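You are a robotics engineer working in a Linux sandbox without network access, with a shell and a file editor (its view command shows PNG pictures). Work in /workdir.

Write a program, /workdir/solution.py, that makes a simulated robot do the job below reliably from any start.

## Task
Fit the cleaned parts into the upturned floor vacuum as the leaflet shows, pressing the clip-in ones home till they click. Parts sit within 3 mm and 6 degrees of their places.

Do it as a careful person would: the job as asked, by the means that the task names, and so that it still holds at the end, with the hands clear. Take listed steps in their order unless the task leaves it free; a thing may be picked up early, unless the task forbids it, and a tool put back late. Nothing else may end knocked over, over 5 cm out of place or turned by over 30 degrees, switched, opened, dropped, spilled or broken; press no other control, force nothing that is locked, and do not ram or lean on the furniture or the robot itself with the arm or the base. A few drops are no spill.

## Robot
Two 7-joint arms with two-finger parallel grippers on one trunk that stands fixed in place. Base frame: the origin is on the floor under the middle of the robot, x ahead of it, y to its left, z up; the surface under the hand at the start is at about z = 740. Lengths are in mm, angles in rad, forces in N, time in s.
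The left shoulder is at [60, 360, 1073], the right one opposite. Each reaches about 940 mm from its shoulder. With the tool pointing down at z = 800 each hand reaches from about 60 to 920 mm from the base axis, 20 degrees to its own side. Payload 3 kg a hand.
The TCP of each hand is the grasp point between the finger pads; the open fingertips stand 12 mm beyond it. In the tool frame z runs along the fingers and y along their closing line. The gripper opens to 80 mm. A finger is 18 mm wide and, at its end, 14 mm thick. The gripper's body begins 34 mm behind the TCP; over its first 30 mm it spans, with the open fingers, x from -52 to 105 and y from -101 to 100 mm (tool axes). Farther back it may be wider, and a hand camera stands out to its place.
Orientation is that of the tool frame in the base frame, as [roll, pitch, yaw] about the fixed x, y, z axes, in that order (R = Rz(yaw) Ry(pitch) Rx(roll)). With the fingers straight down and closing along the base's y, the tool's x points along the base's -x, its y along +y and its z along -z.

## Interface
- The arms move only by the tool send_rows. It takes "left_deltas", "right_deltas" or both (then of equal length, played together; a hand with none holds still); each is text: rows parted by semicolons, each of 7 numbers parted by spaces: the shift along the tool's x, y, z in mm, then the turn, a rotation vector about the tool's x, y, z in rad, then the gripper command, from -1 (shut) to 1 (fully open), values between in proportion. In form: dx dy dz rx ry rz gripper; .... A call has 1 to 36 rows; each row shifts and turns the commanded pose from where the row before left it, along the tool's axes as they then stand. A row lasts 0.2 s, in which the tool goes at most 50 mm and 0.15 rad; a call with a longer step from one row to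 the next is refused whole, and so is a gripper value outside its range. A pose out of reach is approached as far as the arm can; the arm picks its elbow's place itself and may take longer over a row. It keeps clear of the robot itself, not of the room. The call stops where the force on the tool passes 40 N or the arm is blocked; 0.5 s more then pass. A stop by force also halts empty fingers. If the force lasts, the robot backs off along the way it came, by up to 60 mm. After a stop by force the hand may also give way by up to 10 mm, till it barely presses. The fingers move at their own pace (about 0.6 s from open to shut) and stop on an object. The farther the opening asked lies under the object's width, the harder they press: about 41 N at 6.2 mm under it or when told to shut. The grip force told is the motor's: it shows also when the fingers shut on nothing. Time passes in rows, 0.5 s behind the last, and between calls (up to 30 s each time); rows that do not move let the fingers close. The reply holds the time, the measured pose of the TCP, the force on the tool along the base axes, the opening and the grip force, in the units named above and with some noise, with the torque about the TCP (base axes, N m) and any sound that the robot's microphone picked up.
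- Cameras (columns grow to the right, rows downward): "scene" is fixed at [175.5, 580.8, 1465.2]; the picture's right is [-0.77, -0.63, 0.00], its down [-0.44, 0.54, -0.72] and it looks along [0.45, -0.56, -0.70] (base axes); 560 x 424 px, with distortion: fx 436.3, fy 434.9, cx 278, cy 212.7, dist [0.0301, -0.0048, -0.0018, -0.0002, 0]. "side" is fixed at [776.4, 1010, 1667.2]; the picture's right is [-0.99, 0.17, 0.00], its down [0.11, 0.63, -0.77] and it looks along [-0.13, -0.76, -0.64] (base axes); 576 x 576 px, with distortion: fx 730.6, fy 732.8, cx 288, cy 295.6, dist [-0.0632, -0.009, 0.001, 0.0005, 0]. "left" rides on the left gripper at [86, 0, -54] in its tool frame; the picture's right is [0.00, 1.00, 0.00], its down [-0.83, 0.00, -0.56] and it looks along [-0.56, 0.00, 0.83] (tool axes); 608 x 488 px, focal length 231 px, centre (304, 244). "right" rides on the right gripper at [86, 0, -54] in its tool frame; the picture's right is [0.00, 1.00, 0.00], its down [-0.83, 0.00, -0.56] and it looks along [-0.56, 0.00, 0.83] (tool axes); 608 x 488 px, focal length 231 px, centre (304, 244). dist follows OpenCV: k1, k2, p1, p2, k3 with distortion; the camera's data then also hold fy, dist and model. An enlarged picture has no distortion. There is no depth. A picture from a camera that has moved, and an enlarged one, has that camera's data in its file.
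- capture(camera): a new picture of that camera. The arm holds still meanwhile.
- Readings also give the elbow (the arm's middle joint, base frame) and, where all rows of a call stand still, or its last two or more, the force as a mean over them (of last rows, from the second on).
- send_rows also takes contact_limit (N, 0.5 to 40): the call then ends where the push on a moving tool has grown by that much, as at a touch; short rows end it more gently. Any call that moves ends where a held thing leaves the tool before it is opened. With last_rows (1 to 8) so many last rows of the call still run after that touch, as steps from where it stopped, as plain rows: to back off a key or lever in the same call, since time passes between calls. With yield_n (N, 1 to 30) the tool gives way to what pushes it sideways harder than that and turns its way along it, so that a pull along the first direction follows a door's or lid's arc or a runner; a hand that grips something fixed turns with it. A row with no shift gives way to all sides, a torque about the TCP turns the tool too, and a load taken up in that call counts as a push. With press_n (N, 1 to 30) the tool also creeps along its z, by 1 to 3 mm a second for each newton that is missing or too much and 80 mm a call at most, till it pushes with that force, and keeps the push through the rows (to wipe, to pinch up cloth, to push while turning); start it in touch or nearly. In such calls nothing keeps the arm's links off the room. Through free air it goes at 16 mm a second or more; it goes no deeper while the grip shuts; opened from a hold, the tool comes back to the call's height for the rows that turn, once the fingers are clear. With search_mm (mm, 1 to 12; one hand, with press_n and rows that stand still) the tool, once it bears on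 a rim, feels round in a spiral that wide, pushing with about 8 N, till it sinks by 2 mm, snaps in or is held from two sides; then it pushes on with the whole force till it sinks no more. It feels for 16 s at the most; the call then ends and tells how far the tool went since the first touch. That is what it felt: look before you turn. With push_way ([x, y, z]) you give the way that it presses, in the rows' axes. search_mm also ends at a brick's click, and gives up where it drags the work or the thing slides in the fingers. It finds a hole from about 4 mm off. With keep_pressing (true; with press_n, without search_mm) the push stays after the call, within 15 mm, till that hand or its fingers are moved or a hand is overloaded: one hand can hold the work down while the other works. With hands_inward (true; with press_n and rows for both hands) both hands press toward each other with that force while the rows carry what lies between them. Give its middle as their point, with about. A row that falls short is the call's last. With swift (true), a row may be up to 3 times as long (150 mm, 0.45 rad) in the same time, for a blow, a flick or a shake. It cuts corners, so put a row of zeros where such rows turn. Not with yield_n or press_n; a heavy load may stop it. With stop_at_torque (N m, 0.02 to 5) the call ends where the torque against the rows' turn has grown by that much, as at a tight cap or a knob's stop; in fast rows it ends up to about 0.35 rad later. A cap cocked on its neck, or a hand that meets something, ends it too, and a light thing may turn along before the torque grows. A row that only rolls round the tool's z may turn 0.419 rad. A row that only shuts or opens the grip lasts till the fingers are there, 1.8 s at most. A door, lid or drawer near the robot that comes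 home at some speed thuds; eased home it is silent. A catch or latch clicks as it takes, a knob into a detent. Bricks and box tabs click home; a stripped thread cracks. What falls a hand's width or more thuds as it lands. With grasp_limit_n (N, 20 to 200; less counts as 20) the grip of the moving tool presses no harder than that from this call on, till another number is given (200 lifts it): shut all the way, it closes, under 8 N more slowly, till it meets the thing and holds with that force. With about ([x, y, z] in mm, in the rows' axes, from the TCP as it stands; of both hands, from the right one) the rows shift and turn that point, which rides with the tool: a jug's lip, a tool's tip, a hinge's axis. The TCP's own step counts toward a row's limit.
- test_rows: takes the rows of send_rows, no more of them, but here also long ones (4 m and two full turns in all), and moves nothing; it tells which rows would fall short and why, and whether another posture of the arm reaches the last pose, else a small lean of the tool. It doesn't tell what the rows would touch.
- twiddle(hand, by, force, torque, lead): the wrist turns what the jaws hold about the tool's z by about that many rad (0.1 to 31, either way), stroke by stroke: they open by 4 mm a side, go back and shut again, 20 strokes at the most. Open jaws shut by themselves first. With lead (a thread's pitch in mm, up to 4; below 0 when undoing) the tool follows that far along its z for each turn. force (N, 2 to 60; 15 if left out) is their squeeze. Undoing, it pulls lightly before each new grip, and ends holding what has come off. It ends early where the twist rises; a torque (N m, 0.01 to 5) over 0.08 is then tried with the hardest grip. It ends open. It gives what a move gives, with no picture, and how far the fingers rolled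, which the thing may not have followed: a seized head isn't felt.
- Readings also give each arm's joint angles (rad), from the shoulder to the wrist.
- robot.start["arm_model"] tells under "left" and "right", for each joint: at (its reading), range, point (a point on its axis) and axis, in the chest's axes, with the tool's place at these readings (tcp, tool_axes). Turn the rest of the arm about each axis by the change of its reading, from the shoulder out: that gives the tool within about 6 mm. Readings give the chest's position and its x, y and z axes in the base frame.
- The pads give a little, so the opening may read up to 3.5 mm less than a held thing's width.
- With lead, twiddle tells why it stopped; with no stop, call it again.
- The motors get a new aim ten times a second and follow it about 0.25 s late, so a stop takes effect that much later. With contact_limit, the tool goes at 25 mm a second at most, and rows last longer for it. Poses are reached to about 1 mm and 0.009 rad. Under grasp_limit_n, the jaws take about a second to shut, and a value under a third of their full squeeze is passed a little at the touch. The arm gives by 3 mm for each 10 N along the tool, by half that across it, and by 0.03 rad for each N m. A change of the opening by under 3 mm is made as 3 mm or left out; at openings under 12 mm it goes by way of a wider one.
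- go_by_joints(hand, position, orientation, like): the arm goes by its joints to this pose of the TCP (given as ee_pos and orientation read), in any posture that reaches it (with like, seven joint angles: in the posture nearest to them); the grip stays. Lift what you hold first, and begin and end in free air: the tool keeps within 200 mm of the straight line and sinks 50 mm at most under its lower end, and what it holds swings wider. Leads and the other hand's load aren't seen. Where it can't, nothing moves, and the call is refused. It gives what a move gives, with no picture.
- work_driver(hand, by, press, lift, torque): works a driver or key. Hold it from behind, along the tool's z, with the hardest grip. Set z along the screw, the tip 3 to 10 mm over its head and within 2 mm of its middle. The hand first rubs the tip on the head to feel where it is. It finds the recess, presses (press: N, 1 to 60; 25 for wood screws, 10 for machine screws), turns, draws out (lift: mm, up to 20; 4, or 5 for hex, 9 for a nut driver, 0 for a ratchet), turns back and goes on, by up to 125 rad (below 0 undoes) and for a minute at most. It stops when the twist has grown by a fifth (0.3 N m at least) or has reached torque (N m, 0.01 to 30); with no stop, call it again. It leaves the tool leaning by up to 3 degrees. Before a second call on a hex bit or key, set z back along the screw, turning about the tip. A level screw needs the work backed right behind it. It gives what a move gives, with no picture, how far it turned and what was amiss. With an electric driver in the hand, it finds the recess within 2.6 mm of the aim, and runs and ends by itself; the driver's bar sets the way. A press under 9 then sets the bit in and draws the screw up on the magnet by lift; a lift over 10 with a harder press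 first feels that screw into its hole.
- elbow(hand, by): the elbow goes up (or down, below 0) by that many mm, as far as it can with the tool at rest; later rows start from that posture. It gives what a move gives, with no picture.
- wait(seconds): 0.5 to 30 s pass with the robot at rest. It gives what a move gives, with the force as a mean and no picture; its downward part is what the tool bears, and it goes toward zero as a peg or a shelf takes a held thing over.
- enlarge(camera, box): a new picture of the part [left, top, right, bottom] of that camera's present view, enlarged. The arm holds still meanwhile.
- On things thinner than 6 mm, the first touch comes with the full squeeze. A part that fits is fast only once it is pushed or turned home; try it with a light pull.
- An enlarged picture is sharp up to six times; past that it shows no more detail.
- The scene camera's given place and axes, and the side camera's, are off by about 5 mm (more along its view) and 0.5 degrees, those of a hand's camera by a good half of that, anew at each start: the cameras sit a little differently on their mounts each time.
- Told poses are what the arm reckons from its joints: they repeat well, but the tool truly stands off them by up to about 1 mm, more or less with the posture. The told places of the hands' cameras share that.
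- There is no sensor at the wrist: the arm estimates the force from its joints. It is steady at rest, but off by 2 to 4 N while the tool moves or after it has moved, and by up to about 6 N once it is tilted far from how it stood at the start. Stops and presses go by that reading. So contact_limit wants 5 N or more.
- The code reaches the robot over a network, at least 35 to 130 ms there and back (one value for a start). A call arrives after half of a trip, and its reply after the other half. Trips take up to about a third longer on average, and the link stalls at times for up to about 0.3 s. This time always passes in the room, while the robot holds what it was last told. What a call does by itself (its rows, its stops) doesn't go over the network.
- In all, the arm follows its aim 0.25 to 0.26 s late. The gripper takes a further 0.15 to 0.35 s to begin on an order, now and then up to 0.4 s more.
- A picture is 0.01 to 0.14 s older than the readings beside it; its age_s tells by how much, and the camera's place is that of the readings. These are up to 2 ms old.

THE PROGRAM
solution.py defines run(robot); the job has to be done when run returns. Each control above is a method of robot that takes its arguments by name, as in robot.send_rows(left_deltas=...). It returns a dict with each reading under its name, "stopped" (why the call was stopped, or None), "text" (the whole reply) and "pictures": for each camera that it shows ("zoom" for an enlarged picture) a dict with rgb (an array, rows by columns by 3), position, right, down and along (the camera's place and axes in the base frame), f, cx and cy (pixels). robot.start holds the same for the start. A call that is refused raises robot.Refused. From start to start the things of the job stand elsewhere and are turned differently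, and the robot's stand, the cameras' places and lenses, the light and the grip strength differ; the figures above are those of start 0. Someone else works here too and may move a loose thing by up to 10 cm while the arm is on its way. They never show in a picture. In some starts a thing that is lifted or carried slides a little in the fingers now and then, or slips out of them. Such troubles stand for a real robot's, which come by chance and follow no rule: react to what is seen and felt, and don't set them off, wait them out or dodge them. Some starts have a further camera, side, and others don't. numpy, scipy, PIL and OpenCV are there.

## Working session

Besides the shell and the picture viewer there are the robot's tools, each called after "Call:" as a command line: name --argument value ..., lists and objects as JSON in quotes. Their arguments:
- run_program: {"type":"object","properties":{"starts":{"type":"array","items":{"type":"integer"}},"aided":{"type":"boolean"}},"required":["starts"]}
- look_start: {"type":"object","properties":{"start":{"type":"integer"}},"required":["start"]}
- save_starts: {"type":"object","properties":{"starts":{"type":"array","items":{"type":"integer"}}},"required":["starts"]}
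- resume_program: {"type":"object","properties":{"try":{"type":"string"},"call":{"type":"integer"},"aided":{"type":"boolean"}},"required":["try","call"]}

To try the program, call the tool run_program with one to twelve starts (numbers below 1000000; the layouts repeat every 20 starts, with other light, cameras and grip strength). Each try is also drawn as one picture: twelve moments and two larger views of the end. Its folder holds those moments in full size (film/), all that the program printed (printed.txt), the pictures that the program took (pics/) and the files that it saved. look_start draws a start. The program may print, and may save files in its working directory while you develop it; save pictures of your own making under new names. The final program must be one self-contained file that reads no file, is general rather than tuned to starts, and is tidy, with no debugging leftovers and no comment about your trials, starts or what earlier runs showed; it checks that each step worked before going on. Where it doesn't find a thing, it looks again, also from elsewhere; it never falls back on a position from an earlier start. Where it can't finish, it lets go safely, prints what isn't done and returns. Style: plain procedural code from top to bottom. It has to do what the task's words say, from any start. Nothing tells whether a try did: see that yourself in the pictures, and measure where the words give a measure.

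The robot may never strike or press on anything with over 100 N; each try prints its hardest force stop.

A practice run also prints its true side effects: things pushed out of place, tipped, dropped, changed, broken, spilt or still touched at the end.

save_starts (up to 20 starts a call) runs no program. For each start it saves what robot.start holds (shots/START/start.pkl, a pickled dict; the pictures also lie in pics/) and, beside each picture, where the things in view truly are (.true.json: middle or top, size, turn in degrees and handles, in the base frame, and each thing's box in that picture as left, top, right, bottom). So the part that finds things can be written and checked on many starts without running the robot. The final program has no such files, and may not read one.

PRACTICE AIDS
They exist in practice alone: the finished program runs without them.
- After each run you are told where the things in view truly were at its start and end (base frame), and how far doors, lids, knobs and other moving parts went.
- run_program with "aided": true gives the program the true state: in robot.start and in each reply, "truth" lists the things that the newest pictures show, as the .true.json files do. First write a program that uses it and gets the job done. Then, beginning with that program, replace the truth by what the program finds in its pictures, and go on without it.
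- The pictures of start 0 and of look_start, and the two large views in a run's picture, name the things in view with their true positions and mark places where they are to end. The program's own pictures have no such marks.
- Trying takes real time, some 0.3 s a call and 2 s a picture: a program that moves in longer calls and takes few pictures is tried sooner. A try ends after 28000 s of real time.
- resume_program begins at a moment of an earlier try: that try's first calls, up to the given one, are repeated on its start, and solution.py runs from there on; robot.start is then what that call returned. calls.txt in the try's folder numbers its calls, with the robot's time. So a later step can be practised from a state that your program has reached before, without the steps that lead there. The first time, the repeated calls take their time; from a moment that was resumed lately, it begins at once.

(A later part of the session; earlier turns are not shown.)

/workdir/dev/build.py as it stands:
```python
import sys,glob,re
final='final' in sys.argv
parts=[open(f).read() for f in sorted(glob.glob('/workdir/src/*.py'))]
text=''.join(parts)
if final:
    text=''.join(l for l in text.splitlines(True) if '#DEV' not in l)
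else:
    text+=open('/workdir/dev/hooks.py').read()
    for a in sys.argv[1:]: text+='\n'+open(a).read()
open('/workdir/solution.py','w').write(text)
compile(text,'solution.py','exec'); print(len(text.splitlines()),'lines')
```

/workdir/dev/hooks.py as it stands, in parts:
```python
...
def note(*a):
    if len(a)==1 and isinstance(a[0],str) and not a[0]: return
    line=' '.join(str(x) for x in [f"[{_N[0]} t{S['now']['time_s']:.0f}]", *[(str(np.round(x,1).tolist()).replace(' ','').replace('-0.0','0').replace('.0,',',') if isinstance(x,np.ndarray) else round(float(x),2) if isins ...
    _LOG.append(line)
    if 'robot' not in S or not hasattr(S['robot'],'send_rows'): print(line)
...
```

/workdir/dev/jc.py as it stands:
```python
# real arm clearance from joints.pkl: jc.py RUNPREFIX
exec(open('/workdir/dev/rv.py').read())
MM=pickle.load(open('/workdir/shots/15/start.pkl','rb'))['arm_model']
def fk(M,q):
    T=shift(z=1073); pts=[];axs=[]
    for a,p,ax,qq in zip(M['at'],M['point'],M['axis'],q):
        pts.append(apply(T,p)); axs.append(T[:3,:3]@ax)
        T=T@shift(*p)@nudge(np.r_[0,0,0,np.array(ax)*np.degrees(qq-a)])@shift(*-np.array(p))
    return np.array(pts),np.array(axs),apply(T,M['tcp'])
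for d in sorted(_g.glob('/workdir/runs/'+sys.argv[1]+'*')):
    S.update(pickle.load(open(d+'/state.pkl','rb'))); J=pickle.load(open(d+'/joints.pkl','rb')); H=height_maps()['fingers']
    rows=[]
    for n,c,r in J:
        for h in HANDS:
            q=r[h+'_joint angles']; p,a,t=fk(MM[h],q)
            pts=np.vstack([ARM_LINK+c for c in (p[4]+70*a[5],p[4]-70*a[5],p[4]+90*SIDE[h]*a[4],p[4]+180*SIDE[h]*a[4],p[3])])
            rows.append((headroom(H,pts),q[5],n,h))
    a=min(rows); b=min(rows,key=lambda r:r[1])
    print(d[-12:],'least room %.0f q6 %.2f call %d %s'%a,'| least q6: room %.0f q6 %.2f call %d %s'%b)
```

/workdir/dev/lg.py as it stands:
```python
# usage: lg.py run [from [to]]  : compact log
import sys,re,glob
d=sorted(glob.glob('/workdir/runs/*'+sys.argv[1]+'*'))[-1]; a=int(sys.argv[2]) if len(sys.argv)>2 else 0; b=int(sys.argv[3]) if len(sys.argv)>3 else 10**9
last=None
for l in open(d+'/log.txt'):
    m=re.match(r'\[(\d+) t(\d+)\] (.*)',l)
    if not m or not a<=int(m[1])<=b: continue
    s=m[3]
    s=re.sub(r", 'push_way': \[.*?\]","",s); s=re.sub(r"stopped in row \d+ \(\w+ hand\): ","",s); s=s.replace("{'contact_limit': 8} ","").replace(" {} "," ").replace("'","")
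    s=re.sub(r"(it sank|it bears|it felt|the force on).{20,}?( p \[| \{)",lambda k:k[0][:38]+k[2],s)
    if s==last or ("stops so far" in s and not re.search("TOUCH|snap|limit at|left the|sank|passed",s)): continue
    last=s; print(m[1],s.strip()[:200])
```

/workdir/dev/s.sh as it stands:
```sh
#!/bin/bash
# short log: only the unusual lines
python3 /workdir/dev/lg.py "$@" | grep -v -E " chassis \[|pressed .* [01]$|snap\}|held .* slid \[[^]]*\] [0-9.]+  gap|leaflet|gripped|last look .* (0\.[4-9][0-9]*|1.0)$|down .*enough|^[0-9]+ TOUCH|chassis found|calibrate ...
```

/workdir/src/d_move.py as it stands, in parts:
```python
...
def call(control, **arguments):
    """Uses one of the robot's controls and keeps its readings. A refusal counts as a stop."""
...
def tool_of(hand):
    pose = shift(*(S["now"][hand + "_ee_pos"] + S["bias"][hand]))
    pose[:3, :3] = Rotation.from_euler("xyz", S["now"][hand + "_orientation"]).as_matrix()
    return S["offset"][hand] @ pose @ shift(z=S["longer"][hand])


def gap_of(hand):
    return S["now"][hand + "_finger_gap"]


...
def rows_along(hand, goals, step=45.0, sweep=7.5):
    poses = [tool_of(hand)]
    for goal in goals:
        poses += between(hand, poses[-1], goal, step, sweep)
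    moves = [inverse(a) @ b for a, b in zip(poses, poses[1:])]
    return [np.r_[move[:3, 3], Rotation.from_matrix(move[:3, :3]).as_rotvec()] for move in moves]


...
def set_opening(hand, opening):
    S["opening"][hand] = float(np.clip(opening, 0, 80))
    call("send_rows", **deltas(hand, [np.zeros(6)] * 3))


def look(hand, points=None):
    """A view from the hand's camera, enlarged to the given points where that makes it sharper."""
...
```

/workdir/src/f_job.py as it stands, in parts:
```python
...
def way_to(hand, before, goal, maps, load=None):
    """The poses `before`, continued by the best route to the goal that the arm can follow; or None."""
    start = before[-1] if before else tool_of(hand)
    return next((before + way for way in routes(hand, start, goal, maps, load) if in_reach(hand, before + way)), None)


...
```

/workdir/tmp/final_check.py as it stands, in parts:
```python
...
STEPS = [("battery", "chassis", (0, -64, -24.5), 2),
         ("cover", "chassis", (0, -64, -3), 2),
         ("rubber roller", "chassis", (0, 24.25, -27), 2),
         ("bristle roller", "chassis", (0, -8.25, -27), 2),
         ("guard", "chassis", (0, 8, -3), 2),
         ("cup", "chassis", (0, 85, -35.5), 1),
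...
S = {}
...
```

```bash
cd /workdir && grep -n "near_edge\|share_of" src/*.py | cut -c1-150
python3 dev/build.py && for s in 148 145 141; do echo "#### $s"; W=150 bash dev/s.sh 025_start$s | grep -v -E "test_rows|outward|laid|^[0-9]+ survey|=====.*(True [0-9]\.|False)|press_n: 9" | sed -E 's/ \[[-0-9.,]+\] \[([-0-9.,]+)\] (True|False)/ \1 \2/'; done
```

```text
src/b_vision.py:34:def share_of(view, colour):
src/b_vision.py:186:            member[colours == colour] = sample(share_of(view, colour), line[colours == colour])
src/c_find.py:39:    return plan_of(views, (share_of(view, colour) for view in views), z, hiding)
src/c_find.py:125:    return np.max([share_of(view, colour) for colour, _ in SHAPES[kind] if colour != "steel"], axis=0)
src/c_find.py:138:        rated.append(share_of(view, colour)[area].mean() if area.any() else 1.0)
src/c_find.py:140:    telling = next((share_of(view, colour) for colour, _ in SHAPES[kind] if colour in HUES), own)
src/c_find.py:205:        shown = sample(np.where(open_pixels(view, known), share_of(view, colour), np.float32(0.35)), project(view, grid), 0.35)
src/c_find.py:290:    free = cv2.morphologyEx((share_of(view, "mat") > 0.5).astype(np.uint8), cv2.MORPH_OPEN, np.ones((3, 3)))
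src/e_plan.py:73:def near_edge(x):
src/e_plan.py:94:        risk = 0 if load is None else np.mean([near_edge(pose[0, 3]) for pose in poses])
src/e_plan.py:236:    score = np.minimum(room, 150) - np.clip(reach - 60, 0, None) / 2 - distance / 10 - near_edge(PLAN[..., 0]) / 3
src/e_plan.py:259:    cost[1 + len(seats):] += np.reshape([near_edge(stop[0, 3]) / 30 for stop in stops], (-1, 1))
1820 lines
#### 148
76 ===== battery right 502.5,-46.1,775.3 True 12.05
357 felt lid [0.5,1.8,3.8]
520 the held thing left the tool {heard: thud} p [489.8,221.6,860.3] F [2,0.2,2.3] gap 36.0
522 LOST wheel [478.7,219.4,866.9]
537 again wheel 4 [(0.88, False), (0.76, True), (0.24, False)] at [560, 226, 757] tilt 90
549 last look wheel [-0.3,-0.3,0.0] 0.11 0.36
637 felt caster [-0.1,-0.4,1.5]
674 felt brush [3.5,1.9,1.4]
711 felt brush [1.7,-0.3,1.2]
726 real seconds 2003.28
#### 145
485 last look wheel [1.5,1,0] 0.03 0.36
604 {press_n: 30} the force on the tool passed its limit p [404.9,216.7,834.2] F [-3.6,3.9,4.9] gap 0.0
607 {press_n: 30, search_mm: 3}  {the left tool went since the first touch: [-1.6, 0.1, 0.0]} p [402.9,215.4,833.3] F [2.8,1.8,10.6] gap 0.0
609 pushed clip caster
610 the force on the tool passed its limit p [406.8,215.3,833.7] F [-1.8,3.1,7.6] gap 0.2
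612 pushed clip caster
689 real seconds 1919.72
#### 141
185 ===== bristle roller right 514.8,168,771.8 True 11.85
227 ===== guard left 531.2,167.9,795.7 True 11.6
354 felt lid [1.9,1.2,3.4]
609 ===== brush left 444.2,87.1,799.4 True 12.52
648 real seconds 1819.46
```

```bash
cd /workdir && python3 dev/lg.py 025_start145 590 618 | grep -v -E "test_rows|ELBOW|by: 200" | cut -c1-190; grep -a -h "passed its limit" runs/02[2-5]*/log.txt | sed -E "s/, 'push_way': \[[^]]*\]//; s/stopped in row ([0-9]+) \(\w+ hand\): the force on the tool passed its limit/row \1/" | cut -c1-150
```

```text
593 down caster short 2.23 [0.1,-0.3,1.5] enough 5.23
601 pressed caster [1.1,-1.1,1.7] [-2.1, 2.2, 9.6] 0
603 TOUCH p [402.6,217.6,833.7] F [-0.7,3.1,0.0] gap 0.0
604 {press_n: 30} the force on the tool passed its limit p [404.9,216.7,834.2] F [-3.6,3.9,4.9] gap 0.0
604 pressed caster [1.7,-0.2,2.5] [-3.6, 3.9, 4.9] 0
606 TOUCH p [403.6,215.8,833.7] F [0.1,2.6,3.4] gap 0.0
607 {press_n: 30, search_mm: 3}  {the left tool went since the first touch: [-1.6, 0.1, 0.0]} p [402.9,215.4,833.3] F [2.8,1.8,10.6] gap 0.0
607 pressed caster [-0.3,-1.5,1.7] [2.8, 1.8, 10.6] 0
609 pushed clip caster
610 the force on the tool passed its limit p [406.8,215.3,833.7] F [-1.8,3.1,7.6] gap 0.2
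610 pressed caster [3.6,-1.6,2.0] [-1.8, 3.1, 7.6] 0
612 TOUCH p [403.5,216.3,833.5] F [0.8,2.6,1.2] gap 0.0
612 pushed clip caster
613 the force on the tool passed its limit {heard: snap} p [406.2,216.2,832.4] F [-0.6,1.9,4.3] gap 0.2
613 pressed caster [3,-0.7,0.7] [-0.6, 1.9, 4.3] 1
618 ===== brush right [-3.2,5.6,15.5,0,0,-60.0] [489.7,200.2,798.1] True 0.51
[825 t998]     {'press_n': 30} row 3 at 40 N (the readings are from after the stop) {'heard': 'snap'} p [472.3,163.8,836.1] F [0,-2.1,0.5] gap 0.0
[883 t1090]     {'press_n': 15, 'search_mm': 3} row 3 at 40 N (the readings are from after the stop) {} p [589.5,58,842.8] F [0.5,-1.7,-1.2] gap 0.0
[315 t412]     {'contact_limit': 8} row 2 at 40 N (the readings are from after the stop) {} p [478.5,-418.4,789.6] F [1.5,-0.5,1.5] gap 0.0
[161 t246]     {'contact_limit': 8} row 2 at 40 N (the readings are from after the stop) {} p [709.1,66.9,812.2] F [2.2,1.5,-0.7] gap 24.4
[611 t878]     {'press_n': 30} row 3 at 40 N (the readings are from after the stop) {'heard': 'snap'} p [474,139.6,831.7] F [0.3,-1.1,1.1] gap 9.9
[519 t864]     {'press_n': 30} row 4 at 40 N (the readings are from after the stop) {'heard': 'snap'} p [532.2,270.7,835.9] F [-0.6,1.4,1.7] gap 9.9
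[568 t968]     {'press_n': 30} row 3 at 40 N (the readings are from after the stop) {'heard': 'snap'} p [410.2,171.1,832.1] F [-1.6,-1.3,-1.6] gap 9.9
[604 t1076]     {'press_n': 30} row 3 at 40 N (the readings are from after the stop) {} p [404.9,216.7,834.2] F [-3.6,3.9,4.9] gap 0.0
[610 t1100]     {} row 3 at 46 N (the readings are from after the stop) {} p [406.8,215.3,833.7] F [-1.8,3.1,7.6] gap 0.2
[613 t1103]     {} row 2 at 40 N (the readings are from after the stop) {'heard': 'snap'} p [406.2,216.2,832.4] F [-0.6,1.9,4.3] gap 0.2
[584 t1066]     {} row 1 at 40 N (the readings are from after the stop) {} p [475.2,99.2,813.1] F [1.2,3.6,0.6] gap 27.2
```

```bash
cd /workdir && cat > dev/drop.py <<'E'
# dev only: lets parts fall in mid-carry, to practise the recovery
_travel=travel; _dropped=set(); _rng=[None]
def travel(hand, goal, maps=None, load=None):
    n=sum('seat' in t for t in S['things'])
    if _rng[0] is None: _rng[0]=np.random.default_rng(int(abs(S['robot'].start['left_ee_pos'][1])*10)+DROP_SEED)
    if load is not None and n not in _dropped and n in DROP_STEPS:
        _dropped.add(n)
        way=way_to(hand,[],goal,maps,load)
        if way:
            rows=rows_along(hand,way)
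            i=int(_rng[0].integers(2,max(3,int(len(rows)*DROP_FAR))))
            def text(rows,grip): return ';'.join(' '.join(f'{v:.5f}' for v in (*r,grip)) for r in rows)
            g=min(1,(gap_of(hand)+14)/40-1)
            call('send_rows',**{hand+'_deltas':text(rows[:i][-30:],-1)+';'+text((rows+[np.zeros(6)]*3)[i:i+3],g)})
            call('wait',seconds=0.5); set_opening(hand,0); call('wait',seconds=1)
            look(hand)
            note('DROPPED',STEPS[n][0],'at',tool_of(hand)[:3,3])
            return False
    return _travel(hand,goal,maps,load)
DROP_SEED=0; DROP_FAR=0.6; DROP_STEPS=range(13)
E
python3 dev/build.py dev/drop.py
```

```text
1841 lines
```

Call:
run_program --starts '[140,142,144,153]' --aided true

```text
start 140: the program ran to its end; ended at 627 s after 403 calls; force stops 0; side effects: fv rubber on the floor; picture: runs/026_start140/film.png
truly, at the start (base frame, mm): floor vacuum chassis middle [650.0, -17.0, 773.0], turned -88.0 degrees; bristle roller middle [520.0, 329.0, 754.0], turned -116.0 degrees; rubber roller middle [448.0, -6.0, 754.0], turned -97.0 degrees; battery pack middle [667.0, -227.0, 750.0], turned -119.0 degrees; dust cup middle [553.0, -234.0, 762.0], turned 68.0 degrees; pleated filter middle [499.0, -426.0, 757.0], turned 80.0 degrees; brush guard middle [680.0, 235.0, 746.0], turned -80.0 degrees; wheel unit middle [511.0, 195.0, 755.0], turned -24.0 degrees; wheel unit middle [795.0, 328.0, 755.0], turned -30.0 degrees; battery cover middle [687.0, -348.0, 747.0], turned -75.0 degrees; ball caster middle [462.0, -351.0, 752.0], turned -58.0 degrees; corner brush middle [770.0, -225.0, 748.0], turned -66.0 degrees; corner brush middle [834.0, -359.0, 748.0], turned -94.0 degrees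; dust cup lid middle [459.0, -182.0, 746.0], turned -94.0 degrees; caster stand middle [599.0, -355.0, 749.0], turned -90.0 degrees; trigger head middle [577.0, -495.0, 772.0], turned 0.0 degrees
truly, at the end (base frame, mm): floor vacuum chassis middle [650.0, -17.0, 773.0], turned -88.0 degrees; bristle roller middle [520.0, 329.0, 754.0], turned -116.0 degrees; rubber roller middle [474.0, -187.0, 14.0], turned 16.0 degrees; battery pack middle [586.0, -18.0, 784.0], turned -88.0 degrees; dust cup middle [759.0, -364.0, 762.0], turned -60.0 degrees; pleated filter middle [499.0, -426.0, 757.0], turned 80.0 degrees; brush guard middle [680.0, 235.0, 746.0], turned -80.0 degrees; wheel unit middle [511.0, 195.0, 755.0], turned -24.0 degrees; wheel unit middle [795.0, 328.0, 755.0], turned -30.0 degrees; battery cover middle [586.0, -18.0, 802.0], turned 91.0 degrees; ball caster middle [462.0, -351.0, 752.0], turned -58.0 degrees; corner brush middle [770.0, -225.0, 748.0], turned -66.0 degrees; corner brush middle [834.0, -359.0, 748.0], turned -94.0 degrees; dust cup lid middle [459.0, -182.0, 746.0], turned -94.0 degrees
Not fitted: rubber roller, bristle roller, guard, cup, filter, lid, wheel, wheel, caster, brush, brush
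calls 403 t 627 real 716 MB 388 surveys 3 {'=====': 6, 'LOST': 3, 'NO PLAN': 2, 'again': 5, 'MISSING': 2, 'thud': 2}

start 142: the program ran to its end; ended at 1954 s after 1214 calls; force stops 0; side effects: fv stand was pushed out of place; picture: runs/026_start142/film.png
truly, at the start (base frame, mm): floor vacuum chassis middle [555.0, 117.0, 773.0], turned -89.0 degrees; bristle roller middle [337.0, 111.0, 754.0], turned -101.0 degrees; rubber roller middle [407.0, 364.0, 754.0], turned -97.0 degrees; battery pack middle [459.0, -319.0, 751.0], turned -173.0 degrees; dust cup middle [424.0, -135.0, 762.0], turned -90.0 degrees; pleated filter middle [520.0, -193.0, 757.0], turned 104.0 degrees; brush guard middle [550.0, 362.0, 746.0], turned -108.0 degrees; wheel unit middle [655.0, 387.0, 770.0], turned -10.0 degrees; wheel unit middle [711.0, 476.0, 755.0], turned -122.0 degrees; battery cover middle [608.0, -242.0, 747.0], turned -43.0 degrees; ball caster middle [515.0, -117.0, 752.0], turned 88.0 degrees; corner brush middle [356.0, -27.0, 748.0], turned 96.0 degrees; corner brush middle [792.0, -187.0, 748.0], turned -119.0 degrees; dust cup lid middle [345.0, -186.0, 746.0], turned 95.0 degrees; caster stand middle [499.0, -255.0, 749.0], turned -90.0 degrees; red label bottle middle [579.0, -400.0, 800.0], turned -90.0 degrees
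truly, at the end (base frame, mm): floor vacuum chassis middle [592.0, 25.0, 773.0], turned -87.0 degrees; bristle roller middle [584.0, 25.0, 785.0], turned -87.0 degrees; rubber roller middle [616.0, 27.0, 785.0], turned -87.0 degrees; battery pack middle [528.0, 21.0, 784.0], turned -87.0 degrees; dust cup middle [518.0, -172.0, 774.0], turned -96.0 degrees; pleated filter middle [531.0, -277.0, 757.0], turned 158.0 degrees; brush guard middle [600.0, 26.0, 801.0], turned 93.0 degrees; wheel unit middle [655.0, 387.0, 770.0], turned -10.0 degrees; wheel unit middle [711.0, 476.0, 755.0], turned -122.0 degrees; battery cover middle [528.0, 22.0, 802.0], turned 93.0 degrees; ball caster middle [512.0, -116.0, 752.0], turned 179.0 degrees; corner brush middle [356.0, -27.0, 748.0], turned 96.0 degrees; corner brush middle [792.0, -187.0, 748.0], turned -119.0 degrees; dust cup lid middle [345.0, -186.0, 746.0], turned 95.0 degrees
Not fitted: cup, filter, lid, wheel, wheel, caster, brush, brush
calls 1214 t 1954 real 2316 MB 440 surveys 5 {'=====': 30, 'LOST': 6, 'pick failed': 2, 'felt': 8, 'SLID': 4, 'NO PLAN': 1, 'DRAG': 8, 'again': 22, 'MISSING': 1, 'thud': 1}

start 144: the program ran to its end; ended at 1000 s after 661 calls; force stops 0; side effects: none; picture: runs/026_start144/film.png
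truly, at the start (base frame, mm): floor vacuum chassis middle [489.0, -60.0, 773.0], turned -90.0 degrees; bristle roller middle [359.0, 236.0, 754.0], turned 105.0 degrees; rubber roller middle [432.0, 207.0, 754.0], turned -87.0 degrees; battery pack middle [564.0, -265.0, 750.0], turned -93.0 degrees; dust cup middle [339.0, -408.0, 762.0], turned 20.0 degrees; pleated filter middle [360.0, -288.0, 757.0], turned -157.0 degrees; brush guard middle [518.0, 246.0, 746.0], turned -84.0 degrees; wheel unit middle [671.0, 221.0, 755.0], turned -148.0 degrees; wheel unit middle [709.0, 343.0, 755.0], turned -20.0 degrees; battery cover middle [543.0, -404.0, 747.0], turned -85.0 degrees; ball caster middle [623.0, -248.0, 752.0], turned -5.0 degrees; corner brush middle [643.0, -334.0, 748.0], turned 103.0 degrees; corner brush middle [779.0, -366.0, 748.0], turned -68.0 degrees; dust cup lid middle [459.0, -279.0, 746.0], turned -88.0 degrees; caster stand middle [449.0, -405.0, 749.0], turned -90.0 degrees; leaflet middle [793.0, -60.0, 873.0], turned -90.0 degrees
truly, at the end (base frame, mm): 
Not fitted: cover, rubber roller, bristle roller, guard, cup, filter, lid, wheel, wheel, caster, brush, brush
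calls 661 t 1000 real 994 MB 332 surveys 1 {'=====': 18, 'LOST': 2, 'pick failed': 15, 'again': 17}

start 153: the program ran to its end; ended at 2354 s after 1529 calls; force stops 0; side effects: fv caster on the floor; picture: runs/026_start153/film.png
truly, at the start (base frame, mm): floor vacuum chassis middle [539.0, 90.0, 773.0], turned -90.0 degrees; bristle roller middle [367.0, 241.0, 754.0], turned -89.0 degrees; rubber roller middle [463.0, 401.0, 754.0], turned -92.0 degrees; battery pack middle [787.0, -246.0, 750.0], turned 14.0 degrees; dust cup middle [416.0, -124.0, 762.0], turned -75.0 degrees; pleated filter middle [392.0, -260.0, 757.0], turned -34.0 degrees; brush guard middle [580.0, 420.0, 746.0], turned -93.0 degrees; wheel unit middle [384.0, 379.0, 755.0], turned -71.0 degrees; wheel unit middle [600.0, 263.0, 755.0], turned -61.0 degrees; battery cover middle [597.0, -146.0, 747.0], turned -95.0 degrees; ball caster middle [335.0, -165.0, 752.0], turned 20.0 degrees; corner brush middle [681.0, -155.0, 748.0], turned -167.0 degrees; corner brush middle [632.0, -277.0, 748.0], turned 36.0 degrees; dust cup lid middle [507.0, -149.0, 746.0], turned -86.0 degrees; red label bottle middle [579.0, -400.0, 800.0], turned -90.0 degrees; trigger head middle [477.0, -395.0, 772.0], turned 0.0 degrees
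truly, at the end (base frame, mm): floor vacuum chassis middle [542.0, 90.0, 773.0], turned -90.0 degrees; bristle roller middle [534.0, 90.0, 785.0], turned -90.0 degrees; rubber roller middle [566.0, 89.0, 785.0], turned -90.0 degrees; battery pack middle [478.0, 91.0, 784.0], turned 90.0 degrees; dust cup middle [627.0, 90.0, 784.0], turned -90.0 degrees; pleated filter middle [628.0, 53.0, 783.0], turned 90.0 degrees; brush guard middle [550.0, 90.0, 801.0], turned 90.0 degrees; wheel unit middle [550.0, 194.0, 794.0], turned 90.0 degrees; wheel unit middle [550.0, -14.0, 794.0], turned -90.0 degrees; battery cover middle [478.0, 90.0, 802.0], turned -90.0 degrees; ball caster middle [93.0, 315.0, 14.0], turned -107.0 degrees; corner brush middle [661.0, -188.0, 748.0], turned -149.0 degrees; corner brush middle [632.0, -277.0, 748.0], turned 36.0 degrees; dust cup lid middle [627.0, 90.0, 809.0], turned -91.0 degrees
Not fitted: caster, brush, brush
calls 1529 t 2354 real 2539 MB 468 surveys 3 {'=====': 34, 'LOST': 13, 'pick failed': 1, 'felt': 1, 'SLID': 4, 'NO PLAN': 2, 'NOT HOME': 2, 'again': 20, 'MISSING': 2, '] out of reach': 2, 'thud': 5}
```

```bash
cd /workdir && F='test_rows|outward|laid|^[0-9]+ survey|press_n: 9'; echo "## 144"; W=170 bash dev/s.sh 026_start144 | grep -v -E "$F" | head -22; python3 dev/lg.py 026_start144 185 215 | grep -v -E "test_rows|ELBOW|by: 200" | cut -c1-170; echo "## 142";  W=170 bash dev/s.sh 026_start142 | grep -v -E "$F|felt|held" | sed -E 's/ \[[-0-9.,]+\] \[([-0-9.,]+)\] (True|False)/ \1 \2/; s/\[\(([0-9.]+, \w+)\).*\] at/\1 at/'
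```

```text
## 144
77 ===== battery right [-1.8,0,24.9,-23.5,0,178.5] [425.6,-59.5,773.3] True 4.76
96 DROPPED battery at [480.3,-138.4,850.4]
98 LOST battery [479.2,-138.7,836.0]
110 again battery 4 [(0.53, True), (0.53, True), (0.52, True)] at [491, -158, 808] tilt 2 TRUE [490, -158, 808] tilt 0
114 ===== battery left [0,0,23,0,0,180.0] [425.6,-59.5,773.3] True 3.99
148 ===== cover right [0,-3.5,20.7,23.5,23.5,-87.8] [425.7,-59.5,794.7] True 5.51
169 DROPPED cover at [466.1,-168.2,846.5]
171 LOST cover [462.7,-168.1,832.3]
183 again cover 4 [(0.37, True), (0.37, True), (0.37, False)] at [565, -229, 756] tilt 1 TRUE [565, -229, 747] tilt 180
185 ===== cover right [1.8,0,19.7,0,15,0.0] [425.7,-59.5,794.7] True 1.23
195 pick failed 0.0
212 again cover 4 [(0.39, True), (0.39, True), (0.38, True)] at [565, -228, 756] tilt 1 TRUE [565, -229, 747] tilt 180
217 ===== cover left [0,0,17.8,0,0,0.0] [425.7,-59.5,794.7] True 1.97
231 pick failed 0.0
250 again cover 4 [(0.34, True), (0.34, True), (0.33, True)] at [565, -228, 757] tilt 1 TRUE [565, -229, 747] tilt 180
252 ===== cover right [0,0,17.8,0,0,180.0] [425.7,-59.5,794.7] True 2.1
262 pick failed 0.0
279 again cover 4 [(0.41, True), (0.41, True), (0.4, True)] at [565, -229, 756] tilt 1 TRUE [565, -229, 747] tilt 180
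281 ===== cover right [0,0,17.8,0,0,0.0] [425.7,-59.5,794.7] True 2.14
292 pick failed 0.0
309 again cover 4 [(0.42, True), (0.42, True), (0.41, True)] at [565, -229, 756] tilt 1 TRUE [565, -229, 747] tilt 180
311 ===== cover right [1.8,0,19.7,23.5,0,178.5] [425.7,-59.5,794.7] True 3.58
185 ===== cover right [1.8,0,19.7,0,15,0.0] [425.7,-59.5,794.7] True 1.23
189 last look cover [0.1,0.2,0.0] 0.02 0.95
195 pick failed 0.0
212 again cover 4 [(0.39, True), (0.39, True), (0.38, True)] at [565, -228, 756] tilt 1 TRUE [565, -229, 747] tilt 180
## 142
85 ===== battery left 492.6,115.3,773.5 True 7.6
106 DROPPED battery at [473.7,-148.6,851.0]
108 LOST battery [473,-150.4,836.8]
125 again battery 4 0.63, False at [486, -224, 751] tilt 0 TRUE [485, -224, 751] tilt 0
129 ===== filter left 634,-104,740.1 False 0.5
134 last look filter [5.1,2.1,0.0] 91.62 0.04
152 again filter 4 0.59, False at [546, -183, 758] tilt 0 TRUE [544, -183, 757] tilt 0
156 ===== filter left 640,-104,740.1 False 0.5
227 ===== battery left 528,21.9,773.8 True 5.16
265 ===== cover right 528.3,21.1,796.1 True 2.03
283 DROPPED cover at [559.1,-78.5,846.0]
285 LOST cover [557.1,-79.9,832.9]
297 again cover 4 0.51, False at [591, -144, 747] tilt 0 TRUE [590, -143, 747] tilt 0
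299 ===== cover right 528.3,21.1,796.1 True 4.45
335 ===== rubber roller right 615.9,26.1,771.1 True 4.22
353 {heard: thud} p [473.3,206.4,847.1] F [-0.4,1.4,0.9] gap 38.2
357 DROPPED rubber roller at [474.2,205.8,847.6]
359 LOST rubber roller [476.6,250.7,839.9]
381 again rubber roller 4 0.81, False at [438, 316, 754] tilt 0 TRUE [436, 316, 754] tilt 0
388 ===== rubber roller right 615.9,26.1,771.1 True 5.49
429 ===== bristle roller right 583.3,25.4,771.3 True 4.17
447 DROPPED bristle roller at [568.8,168.8,849.6]
449 LOST bristle roller [567.5,123.3,841.5]
469 again bristle roller 4 0.66, False at [476, 185, 754] tilt 0 TRUE [474, 186, 754] tilt 0
471 ===== bristle roller left 583.3,25.4,771.3 True 5.53
515 ===== guard left 600.6,25.3,796.3 True 1.53
535 DROPPED guard at [584.8,177.4,845.6]
537 LOST guard [572.6,144,833.2]
550 again guard 4 0.71, True at [592, 187, 777] tilt 54 TRUE [591, 188, 776] tilt 53
552 ===== guard left 575.9,280.9,773.7 False 54.73 DRAG
563 dragged [-17.4,98.5,0.0] [-17.5,99.9,-37.4] None
566 ===== guard left 547,290.9,773.7 False 49.93 DRAG
570 last look guard [1.4,-1.4,0] 3.35 0.0
589 again guard 4 0.74, False at [589, 205, 746] tilt 0 TRUE [587, 206, 746] tilt 0
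591 ===== guard left 578.5,264.1,740.3 False -6.21 DRAG
602 dragged [-10.4,59.1,0.0] [-10.2,57.8,0.1] None
605 ===== guard left 600.6,25.3,796.3 True 1.51
644 ===== cup left 677.4,29.8,764.1 True 4.02
664 DROPPED cup at [626.3,-18,868.0]
666 LOST cup [625.4,-5.3,847.7]
686 again cup 4 0.16, True at [572, -36, 830] tilt 86 TRUE [571, -36, 829] tilt 0
744 again cup 4 0.59, True at [572, -36, 830] tilt 180 TRUE [571, -36, 829] tilt 0
749 ===== cup left 576.9,-66,852.1 False 61.3 DRAG
756 ===== cup left 576.3,-66.5,852.0 False 61.3 DRAG
765 ===== cup right 577.2,-66.9,852.0 False 61.3 DRAG
774 dragged [5.2,-29.5,0.0] [5.5,-28.9,-3.4] None
779 ===== cup left 559.2,-165.3,852.0 False 59.2 DRAG
783 last look cup [0.6,2.5,0] 0.15 0.31
788 dragged [-17.4,-98.5,0.0] [-17.6,-98.8,-36.0] None
791 ===== cup left 589.8,-214.7,852.0 False 52.6 DRAG
795 last look cup [-1.9,3.6,0] 168.69 0.11
813 again cup 4 0.13, True at [564, -151, 795] tilt 75 TRUE [561, -149, 792] tilt 37
872 again cup 4 0.29, True at [558, -153, 799] tilt 41 TRUE [561, -149, 792] tilt 37
874 ===== cup right 676.6,30.4,762.9 True 14.83
881 last look cup [1.6,1.5,0] 3.58 0.16
940 ===== cup right 677,30.4,762.5 True 15.43
944 last look cup [-0.1,-8.3,0] 6.47 0.11
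959 again cup 4 0.31, True at [562, -161, 796] tilt 37 TRUE [564, -158, 790] tilt 34
961 ===== cup right 677,30.4,762.5 True 14.3
968 last look cup [-0.1,1.2,0] 0.89 0.32
1027 ===== cup right 677.6,30.1,762.5 True 16.41
1031 last look cup [5.3,1.1,0] 0.69 0.15
1033 ===== cup right 677.6,30.1,762.5 True 16.89
1040 last look cup [2.3,0.4,0] 3.0 0.01
1056 again cup 4 0.3, True at [568, -160, 797] tilt 38 TRUE [570, -157, 791] tilt 35
1058 ===== cup right 666,-264,740.1 False 17.5
1071 pick failed 2.2
1090 again cup 4 0.21, True at [541, -163, 791] tilt 89 TRUE [542, -161, 789] tilt 32
1090 NO PLAN cup
1165 again cup 4 0.27, True at [541, -164, 795] tilt 39 TRUE [542, -161, 789] tilt 32
1167 ===== cup right 658,-212,740.1 False 19.33
1174 last look cup [2.9,-0.3,0.0] 179.89 0.36
1176 ===== cup right 677.4,29.8,762.5 True 13.15
1183 last look cup [-0.1,0.9,0] 179.86 0.15
1185 ===== cup right 566,-184,740.1 False 20.33
1189 last look cup [0.5,-1.3,0.0] 0.31 0.33
1195 pick failed 2.1
1212 again cup 4 0.76, True at [519, -172, 775] tilt 13 TRUE [518, -172, 774] tilt 13
1214 real seconds 2316.05
```

```bash
cd /workdir && ls && wc -l src/*.py dev/*.py && cat dev/build.py
```

```text
dev
pics
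runs
shots
solution.py
src
start0
tmp
   121 src/a_head.py
   271 src/b_vision.py
   341 src/c_find.py
   146 src/d_move.py
   301 src/e_plan.py
   569 src/f_job.py
    48 dev/base.py
    11 dev/build.py
    34 dev/colstat.py
    20 dev/drop.py
    10 dev/ed.py
    64 dev/fit0.py
    14 dev/fit_ch.py
    64 dev/fit_parts.py
    71 dev/hooks.py
    19 dev/jc.py
    12 dev/lg.py
    13 dev/mont.py
    12 dev/rec_survey.py
    21 dev/rect.py
    30 dev/rv.py
    20 dev/s1.py
    20 dev/s2.py
    20 dev/s3.py
    28 dev/s4.py
    49 dev/sim.py
    16 dev/simv.py
    12 dev/tp.py
    10 dev/truth_survey.py
    15 dev/x1.py
    11 dev/x2.py
     5 dev/x3.py
     8 dev/x4.py
  2406 total
import sys,glob,re
final='final' in sys.argv
parts=[open(f).read() for f in sorted(glob.glob('/workdir/src/*.py'))]
text=''.join(parts)
if final:
    text=''.join(l for l in text.splitlines(True) if '#DEV' not in l)
else:
    text+=open('/workdir/dev/hooks.py').read()
    for a in sys.argv[1:]: text+='\n'+open(a).read()
open('/workdir/solution.py','w').write(text)
compile(text,'solution.py','exec'); print(len(text.splitlines()),'lines')
```

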